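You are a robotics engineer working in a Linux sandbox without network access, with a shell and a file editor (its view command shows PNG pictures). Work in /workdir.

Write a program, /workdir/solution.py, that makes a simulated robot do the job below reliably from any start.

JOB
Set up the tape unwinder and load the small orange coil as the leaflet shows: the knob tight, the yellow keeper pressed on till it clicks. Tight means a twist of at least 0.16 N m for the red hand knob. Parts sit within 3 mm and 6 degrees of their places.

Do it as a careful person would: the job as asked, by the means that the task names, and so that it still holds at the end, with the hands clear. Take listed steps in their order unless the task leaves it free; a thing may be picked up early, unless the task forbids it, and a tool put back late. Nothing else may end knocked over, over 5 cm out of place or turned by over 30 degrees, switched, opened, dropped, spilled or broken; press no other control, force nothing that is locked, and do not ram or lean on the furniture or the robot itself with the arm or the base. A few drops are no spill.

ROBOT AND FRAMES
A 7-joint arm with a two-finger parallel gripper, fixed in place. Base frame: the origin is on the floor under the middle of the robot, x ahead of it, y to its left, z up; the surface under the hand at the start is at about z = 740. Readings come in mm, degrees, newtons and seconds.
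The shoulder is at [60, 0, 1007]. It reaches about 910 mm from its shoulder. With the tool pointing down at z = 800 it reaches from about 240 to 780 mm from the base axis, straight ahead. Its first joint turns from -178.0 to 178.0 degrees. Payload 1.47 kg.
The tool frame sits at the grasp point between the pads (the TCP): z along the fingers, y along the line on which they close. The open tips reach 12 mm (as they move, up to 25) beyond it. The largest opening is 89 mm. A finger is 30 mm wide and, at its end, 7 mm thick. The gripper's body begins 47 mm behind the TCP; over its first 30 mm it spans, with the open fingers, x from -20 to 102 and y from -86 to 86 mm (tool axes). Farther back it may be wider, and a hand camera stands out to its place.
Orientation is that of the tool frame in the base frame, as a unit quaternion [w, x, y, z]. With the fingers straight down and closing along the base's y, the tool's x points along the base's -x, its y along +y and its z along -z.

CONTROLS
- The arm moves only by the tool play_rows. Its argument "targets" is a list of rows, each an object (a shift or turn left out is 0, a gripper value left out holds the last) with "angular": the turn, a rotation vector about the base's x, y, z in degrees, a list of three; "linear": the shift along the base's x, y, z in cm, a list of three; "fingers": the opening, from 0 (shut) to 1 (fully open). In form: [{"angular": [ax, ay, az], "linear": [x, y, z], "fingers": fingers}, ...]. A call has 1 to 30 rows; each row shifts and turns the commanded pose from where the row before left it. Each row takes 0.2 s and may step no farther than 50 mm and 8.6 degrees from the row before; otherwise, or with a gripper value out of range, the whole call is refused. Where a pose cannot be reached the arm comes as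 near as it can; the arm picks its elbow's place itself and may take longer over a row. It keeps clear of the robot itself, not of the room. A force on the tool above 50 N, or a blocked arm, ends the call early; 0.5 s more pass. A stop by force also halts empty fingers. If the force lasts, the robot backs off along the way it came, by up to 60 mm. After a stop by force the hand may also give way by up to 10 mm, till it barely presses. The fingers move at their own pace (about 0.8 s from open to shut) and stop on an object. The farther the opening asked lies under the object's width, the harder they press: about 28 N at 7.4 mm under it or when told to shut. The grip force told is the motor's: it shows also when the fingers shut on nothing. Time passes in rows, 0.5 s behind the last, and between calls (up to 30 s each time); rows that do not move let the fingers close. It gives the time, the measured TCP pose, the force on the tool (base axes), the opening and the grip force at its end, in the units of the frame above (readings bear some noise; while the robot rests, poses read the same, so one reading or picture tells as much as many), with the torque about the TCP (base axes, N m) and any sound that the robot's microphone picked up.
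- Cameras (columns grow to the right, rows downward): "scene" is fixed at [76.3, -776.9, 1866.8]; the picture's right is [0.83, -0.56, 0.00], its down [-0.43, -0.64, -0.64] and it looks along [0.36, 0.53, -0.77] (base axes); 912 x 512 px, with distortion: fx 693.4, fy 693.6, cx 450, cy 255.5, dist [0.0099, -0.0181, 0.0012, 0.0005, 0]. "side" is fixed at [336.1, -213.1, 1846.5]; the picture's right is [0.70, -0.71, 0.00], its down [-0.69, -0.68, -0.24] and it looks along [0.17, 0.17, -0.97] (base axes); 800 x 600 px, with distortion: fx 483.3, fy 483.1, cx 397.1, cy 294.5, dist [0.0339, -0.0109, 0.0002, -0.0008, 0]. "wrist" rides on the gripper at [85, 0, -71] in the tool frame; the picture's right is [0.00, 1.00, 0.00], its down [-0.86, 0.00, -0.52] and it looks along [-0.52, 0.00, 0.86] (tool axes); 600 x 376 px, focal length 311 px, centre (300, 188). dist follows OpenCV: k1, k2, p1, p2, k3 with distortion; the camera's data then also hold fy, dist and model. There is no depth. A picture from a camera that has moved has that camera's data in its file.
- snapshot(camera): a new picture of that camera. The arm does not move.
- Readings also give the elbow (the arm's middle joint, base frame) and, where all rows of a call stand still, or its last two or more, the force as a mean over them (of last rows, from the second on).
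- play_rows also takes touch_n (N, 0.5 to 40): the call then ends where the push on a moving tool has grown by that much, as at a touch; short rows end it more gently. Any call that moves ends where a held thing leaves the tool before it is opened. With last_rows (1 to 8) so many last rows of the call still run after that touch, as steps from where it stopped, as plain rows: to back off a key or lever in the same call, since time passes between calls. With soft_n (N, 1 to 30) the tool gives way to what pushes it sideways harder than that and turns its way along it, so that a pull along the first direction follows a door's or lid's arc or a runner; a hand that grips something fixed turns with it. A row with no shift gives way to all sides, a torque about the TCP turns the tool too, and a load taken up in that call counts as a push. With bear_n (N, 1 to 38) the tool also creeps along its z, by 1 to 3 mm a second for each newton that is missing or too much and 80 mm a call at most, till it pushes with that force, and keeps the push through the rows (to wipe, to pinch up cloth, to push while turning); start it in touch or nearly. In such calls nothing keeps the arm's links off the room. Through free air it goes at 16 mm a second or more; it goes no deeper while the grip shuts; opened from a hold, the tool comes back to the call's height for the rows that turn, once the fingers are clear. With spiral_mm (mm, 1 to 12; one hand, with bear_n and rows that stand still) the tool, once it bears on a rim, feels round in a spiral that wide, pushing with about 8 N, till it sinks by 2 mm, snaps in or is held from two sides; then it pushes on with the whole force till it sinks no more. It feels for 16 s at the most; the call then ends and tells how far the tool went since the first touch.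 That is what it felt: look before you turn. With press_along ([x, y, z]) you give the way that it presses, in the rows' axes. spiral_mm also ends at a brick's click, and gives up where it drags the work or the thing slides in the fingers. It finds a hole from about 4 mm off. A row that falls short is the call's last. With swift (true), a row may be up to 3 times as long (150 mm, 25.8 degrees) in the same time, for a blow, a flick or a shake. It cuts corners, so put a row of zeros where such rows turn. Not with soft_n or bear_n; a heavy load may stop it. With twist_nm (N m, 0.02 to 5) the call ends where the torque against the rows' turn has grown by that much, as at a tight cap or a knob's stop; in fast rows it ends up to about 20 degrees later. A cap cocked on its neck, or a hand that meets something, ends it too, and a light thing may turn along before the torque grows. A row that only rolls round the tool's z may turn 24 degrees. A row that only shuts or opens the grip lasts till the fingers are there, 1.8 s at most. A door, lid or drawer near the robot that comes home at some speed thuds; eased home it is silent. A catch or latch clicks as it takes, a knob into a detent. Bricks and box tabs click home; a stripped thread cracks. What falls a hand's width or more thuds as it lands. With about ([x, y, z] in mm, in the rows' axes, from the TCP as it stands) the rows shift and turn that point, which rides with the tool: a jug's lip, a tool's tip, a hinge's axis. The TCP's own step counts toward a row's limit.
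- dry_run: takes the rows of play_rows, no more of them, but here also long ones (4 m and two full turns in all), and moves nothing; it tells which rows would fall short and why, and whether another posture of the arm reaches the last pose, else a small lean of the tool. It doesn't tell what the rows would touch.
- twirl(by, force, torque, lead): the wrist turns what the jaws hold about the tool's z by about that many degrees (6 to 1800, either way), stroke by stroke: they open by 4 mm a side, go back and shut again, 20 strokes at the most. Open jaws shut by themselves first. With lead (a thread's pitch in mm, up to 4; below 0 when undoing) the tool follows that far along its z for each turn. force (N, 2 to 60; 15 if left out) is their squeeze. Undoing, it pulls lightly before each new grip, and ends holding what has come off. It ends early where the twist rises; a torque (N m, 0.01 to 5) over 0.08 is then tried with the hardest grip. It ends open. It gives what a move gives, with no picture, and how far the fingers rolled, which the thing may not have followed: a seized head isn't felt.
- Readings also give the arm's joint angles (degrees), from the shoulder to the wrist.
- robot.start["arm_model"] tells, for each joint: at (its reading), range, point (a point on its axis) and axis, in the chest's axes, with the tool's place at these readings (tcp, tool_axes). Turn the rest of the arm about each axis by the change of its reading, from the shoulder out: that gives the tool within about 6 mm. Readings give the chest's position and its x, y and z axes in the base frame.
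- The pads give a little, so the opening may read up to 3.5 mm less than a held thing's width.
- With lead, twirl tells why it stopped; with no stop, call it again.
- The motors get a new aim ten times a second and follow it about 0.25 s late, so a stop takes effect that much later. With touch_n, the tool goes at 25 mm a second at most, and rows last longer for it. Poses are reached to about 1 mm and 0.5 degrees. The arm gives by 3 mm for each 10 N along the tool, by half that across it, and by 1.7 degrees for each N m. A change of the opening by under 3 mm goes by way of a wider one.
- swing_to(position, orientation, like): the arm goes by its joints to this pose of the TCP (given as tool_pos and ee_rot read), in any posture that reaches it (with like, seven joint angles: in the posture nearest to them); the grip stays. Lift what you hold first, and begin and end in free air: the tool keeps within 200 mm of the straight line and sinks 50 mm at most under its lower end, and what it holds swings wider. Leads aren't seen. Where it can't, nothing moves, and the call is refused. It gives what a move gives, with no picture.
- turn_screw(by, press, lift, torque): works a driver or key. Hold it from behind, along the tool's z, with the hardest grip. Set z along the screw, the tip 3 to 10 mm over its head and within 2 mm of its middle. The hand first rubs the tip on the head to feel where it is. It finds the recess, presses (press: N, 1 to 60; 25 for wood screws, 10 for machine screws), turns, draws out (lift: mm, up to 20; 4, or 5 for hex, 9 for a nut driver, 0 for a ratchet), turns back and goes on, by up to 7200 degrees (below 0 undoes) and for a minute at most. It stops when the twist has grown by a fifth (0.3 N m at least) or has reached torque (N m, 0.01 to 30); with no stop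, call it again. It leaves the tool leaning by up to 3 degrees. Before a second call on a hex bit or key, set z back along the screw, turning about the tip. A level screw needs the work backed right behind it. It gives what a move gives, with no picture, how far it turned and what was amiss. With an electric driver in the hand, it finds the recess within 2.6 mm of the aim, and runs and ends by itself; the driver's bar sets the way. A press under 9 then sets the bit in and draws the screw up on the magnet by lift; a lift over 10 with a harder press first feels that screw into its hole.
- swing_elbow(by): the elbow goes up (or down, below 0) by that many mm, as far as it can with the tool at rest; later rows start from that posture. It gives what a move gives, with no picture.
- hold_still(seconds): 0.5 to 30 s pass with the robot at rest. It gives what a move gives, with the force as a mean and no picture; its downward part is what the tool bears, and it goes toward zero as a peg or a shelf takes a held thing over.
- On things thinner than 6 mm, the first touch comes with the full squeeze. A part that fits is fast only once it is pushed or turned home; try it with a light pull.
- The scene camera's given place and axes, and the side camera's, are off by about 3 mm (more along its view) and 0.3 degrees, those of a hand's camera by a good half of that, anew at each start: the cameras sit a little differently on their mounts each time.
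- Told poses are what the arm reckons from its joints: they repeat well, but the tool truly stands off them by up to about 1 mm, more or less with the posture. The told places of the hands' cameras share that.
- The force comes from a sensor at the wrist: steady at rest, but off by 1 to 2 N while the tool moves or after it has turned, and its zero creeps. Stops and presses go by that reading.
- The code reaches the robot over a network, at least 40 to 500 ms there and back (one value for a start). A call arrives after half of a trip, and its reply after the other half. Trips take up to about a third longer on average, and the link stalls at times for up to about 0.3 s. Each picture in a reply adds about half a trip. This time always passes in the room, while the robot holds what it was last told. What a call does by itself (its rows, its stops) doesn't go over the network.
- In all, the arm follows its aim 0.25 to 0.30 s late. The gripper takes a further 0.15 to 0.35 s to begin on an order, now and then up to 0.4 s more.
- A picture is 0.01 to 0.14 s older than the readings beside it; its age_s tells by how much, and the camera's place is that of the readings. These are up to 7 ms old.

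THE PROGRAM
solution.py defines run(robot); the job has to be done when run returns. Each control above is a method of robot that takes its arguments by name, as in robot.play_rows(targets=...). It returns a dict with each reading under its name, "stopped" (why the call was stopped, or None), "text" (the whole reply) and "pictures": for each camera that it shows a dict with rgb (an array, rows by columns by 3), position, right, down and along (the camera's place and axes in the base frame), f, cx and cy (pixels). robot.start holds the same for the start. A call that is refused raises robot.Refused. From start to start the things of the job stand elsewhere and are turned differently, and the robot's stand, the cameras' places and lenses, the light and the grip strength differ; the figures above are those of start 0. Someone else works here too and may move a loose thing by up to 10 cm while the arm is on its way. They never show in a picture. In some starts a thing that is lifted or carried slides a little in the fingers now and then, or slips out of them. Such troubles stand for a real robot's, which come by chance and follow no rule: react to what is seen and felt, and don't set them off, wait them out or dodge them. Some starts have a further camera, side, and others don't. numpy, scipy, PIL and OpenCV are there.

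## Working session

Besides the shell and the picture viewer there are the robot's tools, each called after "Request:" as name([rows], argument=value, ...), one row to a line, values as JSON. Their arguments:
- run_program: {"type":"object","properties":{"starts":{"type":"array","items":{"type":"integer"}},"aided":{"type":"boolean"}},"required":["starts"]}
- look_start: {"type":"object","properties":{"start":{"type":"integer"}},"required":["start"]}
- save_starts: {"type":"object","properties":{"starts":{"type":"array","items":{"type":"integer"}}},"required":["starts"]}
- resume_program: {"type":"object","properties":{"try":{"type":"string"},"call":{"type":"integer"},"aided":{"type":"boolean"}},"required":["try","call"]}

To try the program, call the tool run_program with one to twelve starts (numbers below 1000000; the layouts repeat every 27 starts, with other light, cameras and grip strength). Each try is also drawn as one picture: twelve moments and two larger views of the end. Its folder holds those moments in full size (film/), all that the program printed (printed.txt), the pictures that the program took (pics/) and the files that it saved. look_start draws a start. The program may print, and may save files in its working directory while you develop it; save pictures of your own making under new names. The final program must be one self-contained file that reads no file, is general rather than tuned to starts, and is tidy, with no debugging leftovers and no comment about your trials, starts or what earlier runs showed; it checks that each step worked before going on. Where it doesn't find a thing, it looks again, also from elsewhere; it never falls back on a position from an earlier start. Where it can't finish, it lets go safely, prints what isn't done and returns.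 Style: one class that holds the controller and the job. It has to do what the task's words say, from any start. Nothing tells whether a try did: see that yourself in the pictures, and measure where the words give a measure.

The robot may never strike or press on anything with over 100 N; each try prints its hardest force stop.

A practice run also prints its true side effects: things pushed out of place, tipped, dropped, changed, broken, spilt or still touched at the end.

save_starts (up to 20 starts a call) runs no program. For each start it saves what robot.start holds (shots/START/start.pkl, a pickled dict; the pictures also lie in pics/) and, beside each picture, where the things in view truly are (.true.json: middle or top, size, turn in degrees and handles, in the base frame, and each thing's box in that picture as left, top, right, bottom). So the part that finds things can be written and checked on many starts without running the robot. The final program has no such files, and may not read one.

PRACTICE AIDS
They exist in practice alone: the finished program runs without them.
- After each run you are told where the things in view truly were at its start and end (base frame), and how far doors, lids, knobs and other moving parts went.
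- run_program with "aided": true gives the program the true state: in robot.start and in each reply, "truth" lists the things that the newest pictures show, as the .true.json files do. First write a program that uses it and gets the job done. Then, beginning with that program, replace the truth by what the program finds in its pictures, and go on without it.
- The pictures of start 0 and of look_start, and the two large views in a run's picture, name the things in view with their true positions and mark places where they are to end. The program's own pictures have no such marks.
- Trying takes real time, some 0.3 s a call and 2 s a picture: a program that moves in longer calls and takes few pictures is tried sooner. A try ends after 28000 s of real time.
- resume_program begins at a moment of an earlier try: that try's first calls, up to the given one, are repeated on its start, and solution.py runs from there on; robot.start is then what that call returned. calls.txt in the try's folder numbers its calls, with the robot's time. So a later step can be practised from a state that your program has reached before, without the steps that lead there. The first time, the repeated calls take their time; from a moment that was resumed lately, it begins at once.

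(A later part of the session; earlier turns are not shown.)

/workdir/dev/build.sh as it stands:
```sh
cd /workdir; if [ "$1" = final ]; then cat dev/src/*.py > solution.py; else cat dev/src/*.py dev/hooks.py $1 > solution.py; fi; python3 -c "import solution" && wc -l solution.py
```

```bash
cd /workdir; ls start0 start0/pics shots 2>/dev/null | head -40
```

```text
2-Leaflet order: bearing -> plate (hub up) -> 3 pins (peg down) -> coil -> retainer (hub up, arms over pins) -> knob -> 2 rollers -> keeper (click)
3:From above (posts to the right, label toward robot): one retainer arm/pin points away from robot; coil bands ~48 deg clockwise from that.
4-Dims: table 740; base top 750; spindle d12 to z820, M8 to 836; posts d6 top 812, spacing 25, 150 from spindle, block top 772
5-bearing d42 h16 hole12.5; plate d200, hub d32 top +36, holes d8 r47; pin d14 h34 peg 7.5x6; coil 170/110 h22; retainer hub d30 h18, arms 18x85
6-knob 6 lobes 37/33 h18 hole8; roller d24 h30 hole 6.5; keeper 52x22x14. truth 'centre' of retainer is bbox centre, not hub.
--
--
40-ctx5: calibrate() multi-start added (start 19 had local minimum)
41:runs/020 (40-47 plain, aided logging): 8/8 done; 45 coil yaw 29 instead of +-90
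42-runs/021 (x_slip): ok 25,26,49,54; FAIL 19 (keeper no click after drop), 48 (pin at 408,-597 never found, no drop!), 51 (lying pin at 726,128 not found), 50 (pin won't go in after drop)
43-table mask is no longer a hard filter (tint drifts); t_sur.py = survey regression
44-read_plate(), distrust(), keeper flip on no click added
--
57-edge guesses have match 0; next: runs/028 x_slip3 stress, then final build + 10 unaided (>=116)
58:runs/028 (x_slip3 109,68-71): ok 109,71; 69 coil yaw 165 (bands misread after drop?); FAIL 68 (pin under plate on base), 70 (knob at 450,65,758 lying, stuck)
59-- 029: src_029 = FELT threshold after grip, turn_coil re-lay; x_slip3 test on 69,70
shots:
0
1
10
11
12
13
14
15
16
17
18
19
2
20
21
22
23
24
25
26
27
28
29
3
30
31
32
33
34
35
36
37
38
39
4
5
6
7
8
```

```bash
cd /workdir && sh dev/build.sh final && cp solution.py dev/sol_030.py && awk 'length>104' solution.py | wc -l
```

```text
1597 solution.py
0
```

Request:
run_program(starts=[116,117,118,119,120,121])

```text
start 116: the program ran to its end; ended at 637 s after 329 calls; force stops 0; side effects: none; picture: runs/030_start116/film.png
truly, at the start (base frame, mm): thrust bearing middle [535.0, -612.0, 748.0], turned -114.0 degrees; coil plate middle [526.0, 5.0, 758.0], turned -10.0 degrees; centring pin middle [349.0, -177.0, 757.0], turned -109.0 degrees; centring pin middle [450.0, -234.0, 757.0], turned 77.0 degrees; centring pin middle [545.0, -386.0, 757.0], turned 127.0 degrees; small orange tape coil middle [705.0, -422.0, 751.0], turned 13.0 degrees; three-armed coil retainer middle [724.0, 215.0, 749.0], turned -91.0 degrees; white guide roller middle [601.0, -593.0, 755.0], turned 157.0 degrees; white guide roller middle [447.0, -385.0, 755.0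], turned -143.0 degrees; red hand knob middle [725.0, -208.0, 749.0], turned 163.0 degrees; yellow roller keeper middle [677.0, -146.0, 747.0], turned 97.0 degrees
truly, at the end (base frame, mm): thrust bearing middle [560.0, -160.0, 760.0], turned -88.0 degrees; coil plate middle [560.0, -160.0, 786.0], turned 31.0 degrees; centring pin middle [535.0, -119.0, 785.0], turned -93.0 degrees; centring pin middle [537.0, -201.0, 785.0], turned 92.0 degrees; centring pin middle [607.0, -160.0, 785.0], turned 157.0 degrees; small orange tape coil middle [560.0, -159.0, 787.0], turned -91.0 degrees; three-armed coil retainer middle [576.0, -160.0, 813.0], turned -89.0 degrees; white guide roller middle [548.0, -310.0, 787.0], turned -158.0 degrees; white guide roller middle [573.0, -310.0, 787.0], turned -114.0 degrees; red hand knob middle [560.0, -160.0, 832.0], turned 156.0 degrees; yellow roller keeper middle [560.0, -310.0, 810.0], turned 90.0 degrees; leaflet middle [929.0, -200.0, 873.0], turned -90.0 degrees
The job is done.

start 117: the program ran to its end; ended at 599 s after 288 calls; force stops 0; side effects: none; picture: runs/030_start117/film.png
truly, at the start (base frame, mm): thrust bearing middle [704.0, 75.0, 748.0], turned -68.0 degrees; coil plate middle [385.0, 275.0, 758.0], turned 38.0 degrees; centring pin middle [396.0, 62.0, 757.0], turned 113.0 degrees; centring pin middle [527.0, -137.0, 757.0], turned 78.0 degrees; centring pin middle [734.0, 4.0, 757.0], turned 42.0 degrees; small orange tape coil middle [683.0, -213.0, 751.0], turned -99.0 degrees; three-armed coil retainer middle [470.0, 591.0, 749.0], turned -18.0 degrees; white guide roller middle [460.0, 12.0, 755.0], turned -62.0 degrees; white guide roller middle [643.0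, -63.0, 755.0], turned -148.0 degrees; red hand knob middle [668.0, 209.0, 749.0], turned 77.0 degrees; yellow roller keeper middle [377.0, -231.0, 747.0], turned 153.0 degrees
truly, at the end (base frame, mm): thrust bearing middle [560.0, 140.0, 760.0], turned -56.0 degrees; coil plate middle [560.0, 141.0, 786.0], turned 30.0 degrees; centring pin middle [536.0, 181.0, 785.0], turned 82.0 degrees; centring pin middle [537.0, 99.0, 785.0], turned 108.0 degrees; centring pin middle [607.0, 140.0, 785.0], turned 58.0 degrees; small orange tape coil middle [560.0, 140.0, 787.0], turned -91.0 degrees; three-armed coil retainer middle [577.0, 140.0, 813.0], turned -91.0 degrees; white guide roller middle [573.0, -10.0, 787.0], turned -68.0 degrees; white guide roller middle [547.0, -10.0, 787.0], turned -149.0 degrees; red hand knob middle [560.0, 140.0, 832.0], turned 37.0 degrees; yellow roller keeper middle [560.0, -10.0, 810.0], turned -90.0 degrees; leaflet middle [905.0, 69.0, 873.0], turned -89.0 degrees
The job is done.

start 118: the program ran to its end; ended at 942 s after 460 calls; force stops 0; side effects: none; picture: runs/030_start118/film.png
truly, at the start (base frame, mm): thrust bearing middle [680.0, -236.0, 748.0], turned -100.0 degrees; coil plate middle [405.0, 53.0, 758.0], turned -140.0 degrees; centring pin middle [436.0, -236.0, 757.0], turned 37.0 degrees; centring pin middle [779.0, -230.0, 757.0], turned 105.0 degrees; centring pin middle [455.0, -399.0, 757.0], turned 126.0 degrees; small orange tape coil middle [652.0, -613.0, 751.0], turned -131.0 degrees; three-armed coil retainer middle [691.0, 252.0, 749.0], turned 163.0 degrees; white guide roller middle [414.0, -171.0, 755.0], turned -70.0 degrees; white guide roller middle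 [340.0, -611.0, 755.0], turned 34.0 degrees; red hand knob middle [317.0, -287.0, 749.0], turned 12.0 degrees; yellow roller keeper middle [361.0, -433.0, 747.0], turned 33.0 degrees
truly, at the end (base frame, mm): thrust bearing middle [560.0, -160.0, 760.0], turned -98.0 degrees; coil plate middle [560.0, -160.0, 786.0], turned 149.0 degrees; centring pin middle [537.0, -119.0, 785.0], turned 51.0 degrees; centring pin middle [536.0, -200.0, 785.0], turned 104.0 degrees; centring pin middle [607.0, -160.0, 785.0], turned 176.0 degrees; small orange tape coil middle [559.0, -161.0, 787.0], turned -90.0 degrees; three-armed coil retainer middle [551.0, -174.0, 813.0], turned 149.0 degrees; white guide roller middle [573.0, -310.0, 787.0], turned -54.0 degrees; white guide roller middle [547.0, -310.0, 787.0], turned 94.0 degrees; red hand knob middle [560.0, -160.0, 832.0], turned 31.0 degrees; yellow roller keeper middle [560.0, -310.0, 810.0], turned 90.0 degrees; leaflet middle [912.0, -288.0, 873.0], turned -89.0 degrees
Could not place the plate: the plate slipped out of the fingers.
Could not place the pin: the pin slipped out of the fingers.
Could not place the coil: the fingers did not get hold of the coil.
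The job is done.

start 119: the program ran to its end; ended at 607 s after 308 calls; force stops 0; side effects: none; picture: runs/030_start119/film.png
truly, at the start (base frame, mm): thrust bearing middle [369.0, -283.0, 748.0], turned -139.0 degrees; coil plate middle [468.0, 158.0, 758.0], turned 6.0 degrees; centring pin middle [538.0, -618.0, 757.0], turned 6.0 degrees; centring pin middle [612.0, -677.0, 757.0], turned 32.0 degrees; centring pin middle [557.0, -435.0, 757.0], turned 117.0 degrees; small orange tape coil middle [712.0, -463.0, 751.0], turned 175.0 degrees; three-armed coil retainer middle [742.0, 130.0, 749.0], turned -53.0 degrees; white guide roller middle [459.0, -301.0, 755.0], turned -11.0 degrees; white guide roller middle [408.0, -441.0, 755.0], turned 127.0 degrees; red hand knob middle [724.0, -106.0, 749.0], turned -166.0 degrees; yellow roller keeper middle [297.0, -392.0, 747.0], turned 111.0 degrees
truly, at the end (base frame, mm): thrust bearing middle [560.0, -159.0, 760.0], turned -111.0 degrees; coil plate middle [560.0, -160.0, 786.0], turned -90.0 degrees; centring pin middle [537.0, -119.0, 785.0], turned 36.0 degrees; centring pin middle [537.0, -200.0, 785.0], turned 92.0 degrees; centring pin middle [607.0, -160.0, 785.0], turned 148.0 degrees; small orange tape coil middle [559.0, -159.0, 787.0], turned -90.0 degrees; three-armed coil retainer middle [577.0, -160.0, 813.0], turned -91.0 degrees; white guide roller middle [547.0, -309.0, 787.0], turned 19.0 degrees; white guide roller middle [573.0, -309.0, 787.0], turned 156.0 degrees; red hand knob middle [560.0, -160.0, 832.0], turned -142.0 degrees; yellow roller keeper middle [560.0, -310.0, 810.0], turned 90.0 degrees; leaflet middle [929.0, -200.0, 873.0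], turned -90.0 degrees
The job is done.

start 120: the program ran to its end; ended at 614 s after 325 calls; force stops 0; side effects: none; picture: runs/030_start120/film.png
truly, at the start (base frame, mm): thrust bearing middle [401.0, 88.0, 748.0], turned 87.0 degrees; coil plate middle [576.0, 270.0, 758.0], turned -105.0 degrees; centring pin middle [700.0, -200.0, 757.0], turned 46.0 degrees; centring pin middle [680.0, -57.0, 757.0], turned 96.0 degrees; centring pin middle [345.0, -28.0, 757.0], turned -112.0 degrees; small orange tape coil middle [738.0, -336.0, 751.0], turned -77.0 degrees; three-armed coil retainer middle [808.0, 374.0, 749.0], turned -86.0 degrees; white guide roller middle [568.0, -196.0, 755.0], turned -93.0 degrees; white guide roller middle [554.0, -458.0, 755.0], turned -116.0 degrees; red hand knob middle [633.0, -174.0, 749.0], turned 161.0 degrees; yellow roller keeper middle [433.0, -436.0, 747.0], turned 160.0 degrees
truly, at the end (base frame, mm): thrust bearing middle [560.0, 40.0, 760.0], turned 77.0 degrees; coil plate middle [560.0, 40.0, 786.0], turned -92.0 degrees; centring pin middle [607.0, 38.0, 785.0], turned 60.0 degrees; centring pin middle [535.0, 0.0, 785.0], turned 110.0 degrees; centring pin middle [538.0, 81.0, 785.0], turned -129.0 degrees; small orange tape coil middle [561.0, 40.0, 787.0], turned 90.0 degrees; three-armed coil retainer middle [576.0, 39.0, 813.0], turned -92.0 degrees; white guide roller middle [573.0, -110.0, 787.0], turned -77.0 degrees; white guide roller middle [548.0, -110.0, 787.0], turned -82.0 degrees; red hand knob middle [560.0, 40.0, 832.0], turned -140.0 degrees; yellow roller keeper middle [560.0, -110.0, 810.0], turned -90.0 degrees; leaflet middle [916.0, 22.0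, 873.0], turned -92.0 degrees
The job is done.

start 121: the program ran to its end; ended at 628 s after 333 calls; force stops 0; side effects: none; picture: runs/030_start121/film.png
truly, at the start (base frame, mm): thrust bearing middle [363.0, -340.0, 748.0], turned -119.0 degrees; coil plate middle [474.0, 211.0, 758.0], turned -55.0 degrees; centring pin middle [681.0, -32.0, 757.0], turned 132.0 degrees; centring pin middle [727.0, -82.0, 757.0], turned 99.0 degrees; centring pin middle [463.0, -85.0, 757.0], turned -43.0 degrees; small orange tape coil middle [672.0, -310.0, 751.0], turned 90.0 degrees; three-armed coil retainer middle [756.0, 381.0, 749.0], turned -125.0 degrees; white guide roller middle [633.0, -114.0, 755.0], turned 124.0 degrees; white guide roller middle [616.0, -482.0, 755.0], turned 6.0 degrees; red hand knob middle [681.0, 138.0, 749.0], turned -165.0 degrees; yellow roller keeper middle [422.0, -153.0, 747.0], turned -86.0 degrees
truly, at the end (base frame, mm): thrust bearing middle [560.0, 40.0, 760.0], turned -77.0 degrees; coil plate middle [560.0, 40.0, 786.0], turned -90.0 degrees; centring pin middle [607.0, 41.0, 785.0], turned 132.0 degrees; centring pin middle [536.0, 81.0, 785.0], turned 55.0 degrees; centring pin middle [537.0, -1.0, 785.0], turned -16.0 degrees; small orange tape coil middle [559.0, 41.0, 787.0], turned 90.0 degrees; three-armed coil retainer middle [576.0, 40.0, 813.0], turned -90.0 degrees; white guide roller middle [572.0, -110.0, 787.0], turned 123.0 degrees; white guide roller middle [547.0, -110.0, 787.0], turned 36.0 degrees; red hand knob middle [560.0, 40.0, 832.0], turned -143.0 degrees; yellow roller keeper middle [560.0, -110.0, 810.0], turned -90.0 degrees; leaflet middle [890.0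, -18.0, 873.0], turned -93.0 degrees
Could not place the plate: the fingers did not get hold of the plate.
The job is done.
```

```bash
cd /workdir; grep -h -E "twirl|heard" runs/030_start118/calls.txt | cut -c1-220 | head
```

```text
382 724.8 s twirl
383 789.0 s twirl
384 826.8 s twirl
```

View /workdir/runs/030_start118/film.png

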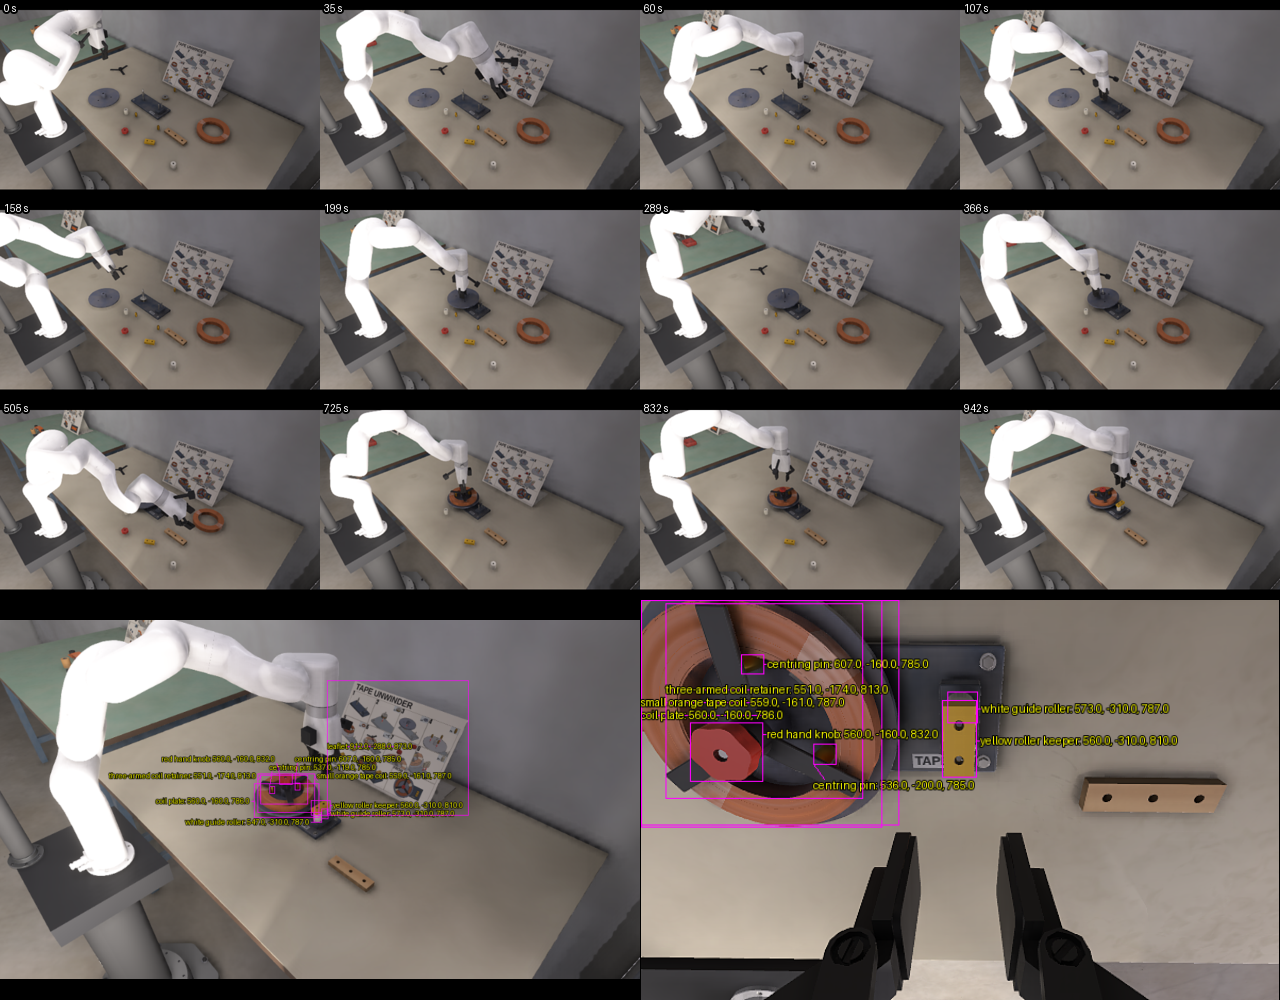

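Request:
run_program(starts=[122,123,124,125,126,127])

```text
start 122: the program ran to its end; ended at 665 s after 330 calls; force stops 0; side effects: none; picture: runs/031_start122/film.png
truly, at the start (base frame, mm): thrust bearing middle [692.0, -70.0, 748.0], turned -33.0 degrees; coil plate middle [493.0, 220.0, 758.0], turned -83.0 degrees; centring pin middle [445.0, -566.0, 757.0], turned 98.0 degrees; centring pin middle [456.0, -444.0, 757.0], turned -80.0 degrees; centring pin middle [449.0, -137.0, 757.0], turned -3.0 degrees; small orange tape coil middle [749.0, -487.0, 751.0], turned -80.0 degrees; three-armed coil retainer middle [818.0, 339.0, 749.0], turned 106.0 degrees; white guide roller middle [511.0, -523.0, 755.0], turned -98.0 degrees; white guide roller middle [744.0, -221.0, 755.0], turned 67.0 degrees; red hand knob middle [470.0, 58.0, 749.0], turned -53.0 degrees; yellow roller keeper middle [677.0, -162.0, 747.0], turned 135.0 degrees
truly, at the end (base frame, mm): thrust bearing middle [560.0, -60.0, 760.0], turned -34.0 degrees; coil plate middle [560.0, -60.0, 786.0], turned -90.0 degrees; centring pin middle [608.0, -60.0, 785.0], turned 166.0 degrees; centring pin middle [536.0, -100.0, 785.0], turned -95.0 degrees; centring pin middle [537.0, -18.0, 785.0], turned -18.0 degrees; small orange tape coil middle [561.0, -60.0, 787.0], turned -92.0 degrees; three-armed coil retainer middle [552.0, -45.0, 813.0], turned 29.0 degrees; white guide roller middle [573.0, -210.0, 787.0], turned -70.0 degrees; white guide roller middle [547.0, -210.0, 787.0], turned 81.0 degrees; red hand knob middle [560.0, -60.0, 832.0], turned -81.0 degrees; yellow roller keeper middle [560.0, -210.0, 810.0], turned 90.0 degrees;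 leaflet middle [910.0, -39.0, 873.0], turned -87.0 degrees
The job is done.

start 123: the program ran to its end; ended at 630 s after 309 calls; force stops 0; side effects: none; picture: runs/031_start123/film.png
truly, at the start (base frame, mm): thrust bearing middle [322.0, -259.0, 748.0], turned 59.0 degrees; coil plate middle [607.0, 54.0, 758.0], turned -92.0 degrees; centring pin middle [704.0, -184.0, 757.0], turned -134.0 degrees; centring pin middle [435.0, -178.0, 757.0], turned 135.0 degrees; centring pin middle [716.0, -277.0, 757.0], turned 134.0 degrees; small orange tape coil middle [687.0, -543.0, 751.0], turned 73.0 degrees; three-armed coil retainer middle [670.0, 274.0, 749.0], turned -105.0 degrees; white guide roller middle [715.0, -386.0, 755.0], turned 30.0 degrees; white guide roller middle [479.0, -230.0, 755.0], turned -168.0 degrees; red hand knob middle [353.0, -133.0, 749.0], turned 0.0 degrees; yellow roller keeper middle [432.0, -316.0, 747.0], turned 116.0 degrees
truly, at the end (base frame, mm): thrust bearing middle [560.0, -160.0, 760.0], turned 92.0 degrees; coil plate middle [560.0, -160.0, 786.0], turned -90.0 degrees; centring pin middle [536.0, -119.0, 785.0], turned -134.0 degrees; centring pin middle [607.0, -160.0, 785.0], turned 121.0 degrees; centring pin middle [536.0, -201.0, 785.0], turned 134.0 degrees; small orange tape coil middle [560.0, -159.0, 787.0], turned 90.0 degrees; three-armed coil retainer middle [577.0, -159.0, 813.0], turned -90.0 degrees; white guide roller middle [548.0, -310.0, 787.0], turned 60.0 degrees; white guide roller middle [573.0, -310.0, 787.0], turned 178.0 degrees; red hand knob middle [560.0, -160.0, 832.0], turned 40.0 degrees; yellow roller keeper middle [560.0, -310.0, 810.0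], turned 90.0 degrees; leaflet middle [902.0, -79.0, 873.0], turned -89.0 degrees
The job is done.

start 124: the program ran to its end; ended at 768 s after 405 calls; force stops 0; side effects: none; picture: runs/031_start124/film.png
truly, at the start (base frame, mm): thrust bearing middle [678.0, -327.0, 748.0], turned -84.0 degrees; coil plate middle [664.0, 23.0, 758.0], turned -18.0 degrees; centring pin middle [356.0, -292.0, 757.0], turned -31.0 degrees; centring pin middle [644.0, -296.0, 747.0], turned 92.0 degrees; centring pin middle [599.0, -375.0, 747.0], turned -1.0 degrees; small orange tape coil middle [719.0, -544.0, 751.0], turned 116.0 degrees; three-armed coil retainer middle [801.0, 275.0, 749.0], turned 40.0 degrees; white guide roller middle [468.0, -391.0, 755.0], turned 132.0 degrees; white guide roller middle [708.0, -187.0, 755.0], turned 96.0 degrees; red hand knob middle [719.0, -265.0, 749.0], turned 6.0 degrees; yellow roller keeper middle [353.0, -151.0, 747.0], turned -39.0 degrees
truly, at the end (base frame, mm): thrust bearing middle [560.0, -160.0, 760.0], turned -67.0 degrees; coil plate middle [560.0, -160.0, 786.0], turned -90.0 degrees; centring pin middle [536.0, -119.0, 785.0], turned -2.0 degrees; centring pin middle [607.0, -160.0, 785.0], turned 71.0 degrees; centring pin middle [537.0, -201.0, 785.0], turned -48.0 degrees; small orange tape coil middle [561.0, -160.0, 787.0], turned 91.0 degrees; three-armed coil retainer middle [551.0, -145.0, 813.0], turned 31.0 degrees; white guide roller middle [547.0, -310.0, 787.0], turned 176.0 degrees; white guide roller middle [573.0, -310.0, 787.0], turned 96.0 degrees; red hand knob middle [560.0, -160.0, 832.0], turned 40.0 degrees; yellow roller keeper middle [560.0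, -310.0, 810.0], turned -90.0 degrees; leaflet middle [929.0, -200.0, 873.0], turned -90.0 degrees
Could not place the pin: the pin is not where it was.
The job is done.

start 125: the program ran to its end; ended at 707 s after 358 calls; force stops 0; side effects: none; picture: runs/031_start125/film.png
truly, at the start (base frame, mm): thrust bearing middle [746.0, -190.0, 748.0], turned 99.0 degrees; coil plate middle [517.0, 306.0, 758.0], turned -122.0 degrees; centring pin middle [472.0, -65.0, 757.0], turned 130.0 degrees; centring pin middle [624.0, -167.0, 757.0], turned 55.0 degrees; centring pin middle [369.0, -352.0, 757.0], turned 178.0 degrees; small orange tape coil middle [724.0, -374.0, 751.0], turned 109.0 degrees; three-armed coil retainer middle [837.0, 328.0, 749.0], turned 8.0 degrees; white guide roller middle [685.0, -105.0, 755.0], turned 33.0 degrees; white guide roller middle [434.0, -382.0, 755.0], turned 8.0 degrees; red hand knob middle [435.0, 131.0, 749.0], turned 80.0 degrees; yellow roller keeper middle [536.0, -224.0, 747.0], turned 176.0 degrees
truly, at the end (base frame, mm): thrust bearing middle [560.0, 41.0, 760.0], turned 132.0 degrees; coil plate middle [560.0, 40.0, 786.0], turned 150.0 degrees; centring pin middle [535.0, 0.0, 785.0], turned 145.0 degrees; centring pin middle [537.0, 81.0, 785.0], turned 84.0 degrees; centring pin middle [606.0, 39.0, 785.0], turned -137.0 degrees; small orange tape coil middle [559.0, 39.0, 787.0], turned -91.0 degrees; three-armed coil retainer middle [552.0, 54.0, 813.0], turned 28.0 degrees; white guide roller middle [548.0, -110.0, 787.0], turned 34.0 degrees; white guide roller middle [573.0, -110.0, 787.0], turned 23.0 degrees; red hand knob middle [560.0, 40.0, 832.0], turned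 100.0 degrees; yellow roller keeper middle [560.0, -110.0, 810.0], turned -90.0 degrees; leaflet middle [929.0, 0.0, 873.0], turned -90.0 degrees
Could not place the bearing: the fingers did not get hold of the bearing.
The job is done.

start 126: the program ran to its end; ended at 667 s after 321 calls; force stops 0; side effects: none; picture: runs/031_start126/film.png
truly, at the start (base frame, mm): thrust bearing middle [677.0, -48.0, 748.0], turned 79.0 degrees; coil plate middle [626.0, 120.0, 758.0], turned -109.0 degrees; centring pin middle [420.0, 55.0, 757.0], turned 98.0 degrees; centring pin middle [469.0, -190.0, 757.0], turned 31.0 degrees; centring pin middle [338.0, -393.0, 757.0], turned 24.0 degrees; small orange tape coil middle [674.0, -367.0, 751.0], turned 69.0 degrees; three-armed coil retainer middle [833.0, 392.0, 749.0], turned -80.0 degrees; white guide roller middle [435.0, -457.0, 755.0], turned -118.0 degrees; white guide roller middle [681.0, -514.0, 755.0], turned 160.0 degrees; red hand knob middle [687.0, -140.0, 749.0], turned -83.0 degrees; yellow roller keeper middle [381.0, -127.0, 747.0], turned 60.0 degrees
truly, at the end (base frame, mm): thrust bearing middle [560.0, -60.0, 760.0], turned 73.0 degrees; coil plate middle [560.0, -60.0, 786.0], turned -91.0 degrees; centring pin middle [538.0, -19.0, 785.0], turned 67.0 degrees; centring pin middle [608.0, -61.0, 785.0], turned 61.0 degrees; centring pin middle [536.0, -100.0, 785.0], turned 98.0 degrees; small orange tape coil middle [560.0, -60.0, 787.0], turned 90.0 degrees; three-armed coil retainer middle [577.0, -60.0, 813.0], turned -92.0 degrees; white guide roller middle [573.0, -210.0, 787.0], turned -121.0 degrees; white guide roller middle [548.0, -210.0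, 787.0], turned -167.0 degrees; red hand knob middle [560.0, -60.0, 832.0], turned -78.0 degrees; yellow roller keeper middle [560.0, -210.0, 810.0], turned 90.0 degrees; leaflet middle [910.0, -34.0, 873.0], turned -87.0 degrees
The job is done.

start 127: the program ran to its end; ended at 865 s after 406 calls; force stops 0; side effects: none; picture: runs/031_start127/film.png
truly, at the start (base frame, mm): thrust bearing middle [737.0, -63.0, 748.0], turned -72.0 degrees; coil plate middle [678.0, 180.0, 758.0], turned 62.0 degrees; centring pin middle [387.0, -187.0, 757.0], turned -62.0 degrees; centring pin middle [369.0, -123.0, 757.0], turned -84.0 degrees; centring pin middle [608.0, -407.0, 757.0], turned 13.0 degrees; small orange tape coil middle [790.0, -356.0, 751.0], turned 147.0 degrees; three-armed coil retainer middle [665.0, 458.0, 749.0], turned -151.0 degrees; white guide roller middle [454.0, 54.0, 755.0], turned -42.0 degrees; white guide roller middle [751.0, -146.0, 755.0], turned -148.0 degrees; red hand knob middle [427.0, 159.0, 749.0], turned 117.0 degrees; yellow roller keeper middle [423.0, -135.0, 747.0], turned 111.0 degrees
truly, at the end (base frame, mm): thrust bearing middle [560.0, 40.0, 760.0], turned -75.0 degrees; coil plate middle [560.0, 40.0, 786.0], turned 31.0 degrees; centring pin middle [607.0, 42.0, 785.0], turned -138.0 degrees; centring pin middle [536.0, 81.0, 785.0], turned -83.0 degrees; centring pin middle [538.0, 0.0, 785.0], turned 73.0 degrees; small orange tape coil middle [561.0, 40.0, 787.0], turned -92.0 degrees; three-armed coil retainer middle [553.0, 25.0, 813.0], turned 153.0 degrees; white guide roller middle [547.0, -110.0, 787.0], turned -82.0 degrees; white guide roller middle [573.0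, -110.0, 787.0], turned -133.0 degrees; red hand knob middle [560.0, 40.0, 832.0], turned 100.0 degrees; yellow roller keeper middle [560.0, -110.0, 810.0], turned 90.0 degrees; leaflet middle [929.0, 0.0, 873.0], turned -90.0 degrees
Could not place the pin: the pin slipped out of the fingers.
Could not place the retainer: the fingers did not get hold of the retainer.
The job is done.
```

```bash
cd /workdir; cmp solution.py dev/sol_030.py
```

```text
(no output)
```

Request:
run_program(starts=[128,129,130,131,132,133,134,135])

```text
start 128: the program ran to its end; ended at 647 s after 288 calls; force stops 0; side effects: none; picture: runs/032_start128/film.png
truly, at the start (base frame, mm): thrust bearing middle [453.0, -31.0, 748.0], turned -180.0 degrees; coil plate middle [685.0, 71.0, 758.0], turned -79.0 degrees; centring pin middle [370.0, -118.0, 757.0], turned -52.0 degrees; centring pin middle [443.0, -284.0, 757.0], turned -69.0 degrees; centring pin middle [343.0, -395.0, 757.0], turned 23.0 degrees; small orange tape coil middle [726.0, -463.0, 751.0], turned -112.0 degrees; three-armed coil retainer middle [571.0, 334.0, 749.0], turned -119.0 degrees; white guide roller middle [561.0, -412.0, 755.0], turned 160.0 degrees; white guide roller middle [504.0, -522.0, 755.0], turned 113.0 degrees; red hand knob middle [420.0, -153.0, 749.0], turned -69.0 degrees; yellow roller keeper middle [761.0, -115.0, 747.0], turned 9.0 degrees
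truly, at the end (base frame, mm): thrust bearing middle [560.0, -60.0, 760.0], turned 165.0 degrees; coil plate middle [560.0, -60.0, 786.0], turned -90.0 degrees; centring pin middle [536.0, -19.0, 785.0], turned -51.0 degrees; centring pin middle [536.0, -100.0, 785.0], turned -23.0 degrees; centring pin middle [607.0, -60.0, 785.0], turned 81.0 degrees; small orange tape coil middle [560.0, -60.0, 787.0], turned -90.0 degrees; three-armed coil retainer middle [552.0, -74.0, 813.0], turned 151.0 degrees; white guide roller middle [548.0, -210.0, 787.0], turned -157.0 degrees; white guide roller middle [573.0, -210.0, 787.0], turned 143.0 degrees; red hand knob middle [560.0, -60.0, 832.0], turned -22.0 degrees; yellow roller keeper middle [560.0, -210.0, 810.0], turned 90.0 degrees; leaflet middle [923.0, -119.0, 873.0], turned -90.0 degrees
The job is done.

start 129: the program ran to its end; ended at 610 s after 311 calls; force stops 0; side effects: none; picture: runs/032_start129/film.png
truly, at the start (base frame, mm): thrust bearing middle [377.0, -250.0, 748.0], turned -7.0 degrees; coil plate middle [676.0, 36.0, 758.0], turned 4.0 degrees; centring pin middle [408.0, -597.0, 757.0], turned 104.0 degrees; centring pin middle [583.0, -389.0, 757.0], turned -57.0 degrees; centring pin middle [714.0, -420.0, 757.0], turned 76.0 degrees; small orange tape coil middle [696.0, -580.0, 751.0], turned 101.0 degrees; three-armed coil retainer middle [698.0, 307.0, 749.0], turned 140.0 degrees; white guide roller middle [727.0, -228.0, 755.0], turned 104.0 degrees; white guide roller middle [345.0, -450.0, 755.0], turned 121.0 degrees; red hand knob middle [407.0, -178.0, 749.0], turned -45.0 degrees; yellow roller keeper middle [693.0, -179.0, 747.0], turned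 70.0 degrees
truly, at the end (base frame, mm): thrust bearing middle [560.0, -160.0, 760.0], turned 23.0 degrees; coil plate middle [560.0, -160.0, 786.0], turned 30.0 degrees; centring pin middle [537.0, -119.0, 785.0], turned 151.0 degrees; centring pin middle [607.0, -160.0, 785.0], turned -42.0 degrees; centring pin middle [537.0, -201.0, 785.0], turned 90.0 degrees; small orange tape coil middle [560.0, -160.0, 787.0], turned 86.0 degrees; three-armed coil retainer middle [552.0, -174.0, 813.0], turned 150.0 degrees; white guide roller middle [548.0, -310.0, 787.0], turned 134.0 degrees; white guide roller middle [573.0, -310.0, 787.0], turned 166.0 degrees; red hand knob middle [560.0, -160.0, 832.0], turned -21.0 degrees; yellow roller keeper middle [560.0, -310.0, 810.0], turned 90.0 degrees; leaflet middle [915.0, -281.0, 873.0], turned -90.0 degrees
The job is done.

start 130: the program ran to its end; ended at 759 s after 398 calls; force stops 0; side effects: none; picture: runs/032_start130/film.png
truly, at the start (base frame, mm): thrust bearing middle [651.0, -286.0, 748.0], turned -1.0 degrees; coil plate middle [524.0, 159.0, 758.0], turned 26.0 degrees; centring pin middle [694.0, -132.0, 747.0], turned -93.0 degrees; centring pin middle [524.0, -224.0, 747.0], turned 90.0 degrees; centring pin middle [475.0, -247.0, 757.0], turned 178.0 degrees; small orange tape coil middle [779.0, -486.0, 751.0], turned 141.0 degrees; three-armed coil retainer middle [760.0, 266.0, 749.0], turned -108.0 degrees; white guide roller middle [511.0, -277.0, 755.0], turned 96.0 degrees; white guide roller middle [365.0, -429.0, 755.0], turned -86.0 degrees; red hand knob middle [394.0, -58.0, 749.0], turned -80.0 degrees; yellow roller keeper middle [752.0, -165.0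, 747.0], turned -72.0 degrees
truly, at the end (base frame, mm): thrust bearing middle [610.0, -60.0, 760.0], turned -3.0 degrees; coil plate middle [610.0, -60.0, 786.0], turned 30.0 degrees; centring pin middle [587.0, -20.0, 785.0], turned 170.0 degrees; centring pin middle [586.0, -101.0, 785.0], turned -19.0 degrees; centring pin middle [657.0, -60.0, 785.0], turned -152.0 degrees; small orange tape coil middle [610.0, -61.0, 787.0], turned -88.0 degrees; three-armed coil retainer middle [627.0, -60.0, 813.0], turned -90.0 degrees; white guide roller middle [622.0, -210.0, 787.0], turned 110.0 degrees; white guide roller middle [597.0, -210.0, 787.0], turned -25.0 degrees; red hand knob middle [610.0, -60.0, 832.0], turned -81.0 degrees; yellow roller keeper middle [610.0, -210.0, 810.0], turned -90.0 degrees; leaflet middle [922.0, -126.0, 873.0], turned -91.0 degrees
The job is done.

start 131: the program ran to its end; ended at 709 s after 363 calls; force stops 0; side effects: none; picture: runs/032_start131/film.png
truly, at the start (base frame, mm): thrust bearing middle [681.0, -385.0, 748.0], turned -164.0 degrees; coil plate middle [475.0, 41.0, 758.0], turned 105.0 degrees; centring pin middle [387.0, -328.0, 757.0], turned -124.0 degrees; centring pin middle [559.0, -480.0, 757.0], turned -51.0 degrees; centring pin middle [425.0, -351.0, 757.0], turned -108.0 degrees; small orange tape coil middle [534.0, -689.0, 751.0], turned 176.0 degrees; three-armed coil retainer middle [623.0, 261.0, 749.0], turned 172.0 degrees; white guide roller middle [658.0, -163.0, 755.0], turned -24.0 degrees; white guide roller middle [699.0, -215.0, 755.0], turned 112.0 degrees; red hand knob middle [655.0, -80.0, 749.0], turned -66.0 degrees; yellow roller keeper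 middle [445.0, -250.0, 747.0], turned 122.0 degrees
truly, at the end (base frame, mm): thrust bearing middle [560.0, -160.0, 760.0], turned -152.0 degrees; coil plate middle [560.0, -160.0, 786.0], turned 31.0 degrees; centring pin middle [536.0, -119.0, 785.0], turned -94.0 degrees; centring pin middle [537.0, -201.0, 785.0], turned 9.0 degrees; centring pin middle [606.0, -159.0, 785.0], turned -72.0 degrees; small orange tape coil middle [560.0, -160.0, 787.0], turned -91.0 degrees; three-armed coil retainer middle [552.0, -175.0, 813.0], turned 152.0 degrees; white guide roller middle [573.0, -310.0, 787.0], turned -26.0 degrees; white guide roller middle [548.0, -310.0, 787.0], turned 172.0 degrees; red hand knob middle [560.0, -160.0, 832.0], turned -78.0 degrees; yellow roller keeper middle [560.0, -310.0, 810.0], turned -90.0 degrees; leaflet middle [837.0, -106.0, 873.0], turned -89.0 degrees
Could not place the plate: the fingers did not get hold of the knob.
The job is done.

start 132: the program ran to its end; ended at 691 s after 327 calls; force stops 0; side effects: none; picture: runs/032_start132/film.png
truly, at the start (base frame, mm): thrust bearing middle [381.0, -417.0, 748.0], turned 26.0 degrees; coil plate middle [559.0, 132.0, 758.0], turned 6.0 degrees; centring pin middle [646.0, -40.0, 757.0], turned 8.0 degrees; centring pin middle [439.0, -254.0, 757.0], turned -123.0 degrees; centring pin middle [641.0, -505.0, 757.0], turned -9.0 degrees; small orange tape coil middle [635.0, -384.0, 751.0], turned -89.0 degrees; three-armed coil retainer middle [517.0, 413.0, 749.0], turned 65.0 degrees; white guide roller middle [652.0, -99.0, 755.0], turned -63.0 degrees; white guide roller middle [708.0, -241.0, 755.0], turned -45.0 degrees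; red hand knob middle [345.0, -24.0, 749.0], turned -50.0 degrees; yellow roller keeper middle [507.0, -540.0, 747.0], turned 82.0 degrees
truly, at the end (base frame, mm): thrust bearing middle [560.0, -60.0, 760.0], turned 77.0 degrees; coil plate middle [560.0, -60.0, 786.0], turned 30.0 degrees; centring pin middle [607.0, -60.0, 785.0], turned 8.0 degrees; centring pin middle [537.0, -20.0, 785.0], turned -108.0 degrees; centring pin middle [537.0, -101.0, 785.0], turned 21.0 degrees; small orange tape coil middle [561.0, -60.0, 787.0], turned -89.0 degrees; three-armed coil retainer middle [552.0, -45.0, 813.0], turned 30.0 degrees; white guide roller middle [573.0, -210.0, 787.0], turned -82.0 degrees; white guide roller middle [547.0, -209.0, 787.0], turned -28.0 degrees; red hand knob middle [560.0, -60.0, 832.0], turned -21.0 degrees; yellow roller keeper middle [560.0, -210.0, 810.0], turned 90.0 degrees; leaflet middle [865.0, -17.0, 873.0], turned -92.0 degrees
The job is done.

start 133: the program ran to its end; ended at 616 s after 309 calls; force stops 0; side effects: none; picture: runs/032_start133/film.png
truly, at the start (base frame, mm): thrust bearing middle [412.0, -69.0, 748.0], turned -56.0 degrees; coil plate middle [579.0, 230.0, 758.0], turned 92.0 degrees; centring pin middle [670.0, 23.0, 757.0], turned 128.0 degrees; centring pin middle [448.0, -146.0, 757.0], turned 148.0 degrees; centring pin middle [602.0, -410.0, 757.0], turned 15.0 degrees; small orange tape coil middle [695.0, -290.0, 751.0], turned -90.0 degrees; three-armed coil retainer middle [567.0, 503.0, 749.0], turned -149.0 degrees; white guide roller middle [573.0, -237.0, 755.0], turned 38.0 degrees; white guide roller middle [700.0, -46.0, 755.0], turned 150.0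 degrees; red hand knob middle [372.0, 169.0, 749.0], turned -76.0 degrees; yellow roller keeper middle [332.0, -268.0, 747.0], turned 81.0 degrees
truly, at the end (base frame, mm): thrust bearing middle [560.0, 40.0, 760.0], turned -43.0 degrees; coil plate middle [560.0, 40.0, 786.0], turned 30.0 degrees; centring pin middle [607.0, 40.0, 785.0], turned 128.0 degrees; centring pin middle [536.0, -1.0, 785.0], turned 177.0 degrees; centring pin middle [537.0, 80.0, 785.0], turned 31.0 degrees; small orange tape coil middle [560.0, 40.0, 787.0], turned -91.0 degrees; three-armed coil retainer middle [552.0, 26.0, 813.0], turned 150.0 degrees; white guide roller middle [572.0, -110.0, 787.0], turned 68.0 degrees; white guide roller middle [547.0, -110.0, 787.0], turned 142.0 degrees; red hand knob middle [560.0, 40.0, 832.0], turned -78.0 degrees; yellow roller keeper middle [560.0, -110.0, 810.0], turned 90.0 degrees; leaflet middle [875.0, 86.0, 873.0], turned -80.0 degrees
The job is done.

start 134: the program ran to its end; ended at 694 s after 340 calls; force stops 0; side effects: none; picture: runs/032_start134/film.png
truly, at the start (base frame, mm): thrust bearing middle [737.0, 21.0, 748.0], turned -100.0 degrees; coil plate middle [563.0, 316.0, 758.0], turned 15.0 degrees; centring pin middle [755.0, -147.0, 757.0], turned 88.0 degrees; centring pin middle [332.0, -103.0, 757.0], turned -67.0 degrees; centring pin middle [452.0, -64.0, 757.0], turned -128.0 degrees; small orange tape coil middle [624.0, -257.0, 751.0], turned 2.0 degrees; three-armed coil retainer middle [631.0, 548.0, 749.0], turned 3.0 degrees; white guide roller middle [681.0, -63.0, 755.0], turned -107.0 degrees; white guide roller middle [650.0, -454.0, 755.0], turned 149.0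 degrees; red hand knob middle [419.0, 44.0, 749.0], turned -61.0 degrees; yellow roller keeper middle [488.0, -193.0, 747.0], turned -128.0 degrees
truly, at the end (base frame, mm): thrust bearing middle [560.0, 40.0, 760.0], turned -102.0 degrees; coil plate middle [560.0, 40.0, 786.0], turned 29.0 degrees; centring pin middle [537.0, 81.0, 785.0], turned 132.0 degrees; centring pin middle [536.0, 0.0, 785.0], turned -39.0 degrees; centring pin middle [607.0, 39.0, 785.0], turned -113.0 degrees; small orange tape coil middle [561.0, 40.0, 787.0], turned 85.0 degrees; three-armed coil retainer middle [576.0, 40.0, 813.0], turned -91.0 degrees; white guide roller middle [547.0, -110.0, 787.0], turned -125.0 degrees; white guide roller middle [572.0, -110.0, 787.0], turned -166.0 degrees; red hand knob middle [560.0, 40.0, 832.0], turned -83.0 degrees; yellow roller keeper middle [560.0, -110.0, 810.0], turned -89.0 degrees; leaflet middle [916.0, 28.0, 873.0], turned -93.0 degrees
Could not place the plate: the fingers did not get hold of the plate.
The job is done.

start 135: the program ran to its end; ended at 595 s after 289 calls; force stops 0; side effects: none; picture: runs/032_start135/film.png
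truly, at the start (base frame, mm): thrust bearing middle [711.0, 22.0, 748.0], turned 94.0 degrees; coil plate middle [459.0, 257.0, 758.0], turned 163.0 degrees; centring pin middle [562.0, -176.0, 757.0], turned -145.0 degrees; centring pin middle [425.0, -166.0, 757.0], turned 95.0 degrees; centring pin middle [634.0, -393.0, 757.0], turned -138.0 degrees; small orange tape coil middle [684.0, -241.0, 751.0], turned -85.0 degrees; three-armed coil retainer middle [707.0, 378.0, 749.0], turned -59.0 degrees; white guide roller middle [427.0, -246.0, 755.0], turned -2.0 degrees; white guide roller middle [533.0, -427.0, 755.0], turned 131.0 degrees; red hand knob middle [664.0, 143.0, 749.0], turned 165.0 degrees; yellow roller keeper middle [412.0, -65.0, 747.0], turned -152.0 degrees
truly, at the end (base frame, mm): thrust bearing middle [560.0, 40.0, 760.0], turned 93.0 degrees; coil plate middle [560.0, 40.0, 786.0], turned 152.0 degrees; centring pin middle [537.0, -1.0, 785.0], turned -114.0 degrees; centring pin middle [535.0, 79.0, 785.0], turned 112.0 degrees; centring pin middle [607.0, 42.0, 785.0], turned -106.0 degrees; small orange tape coil middle [561.0, 39.0, 787.0], turned -89.0 degrees; three-armed coil retainer middle [577.0, 40.0, 813.0], turned -89.0 degrees; white guide roller middle [573.0, -110.0, 787.0], turned 24.0 degrees; white guide roller middle [548.0, -110.0, 787.0], turned 160.0 degrees; red hand knob middle [560.0, 40.0, 832.0], turned 159.0 degrees; yellow roller keeper middle [560.0, -110.0, 810.0], turned -90.0 degrees; leaflet middle [909.0, -18.0, 873.0], turned -94.0 degrees
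The job is done.
```

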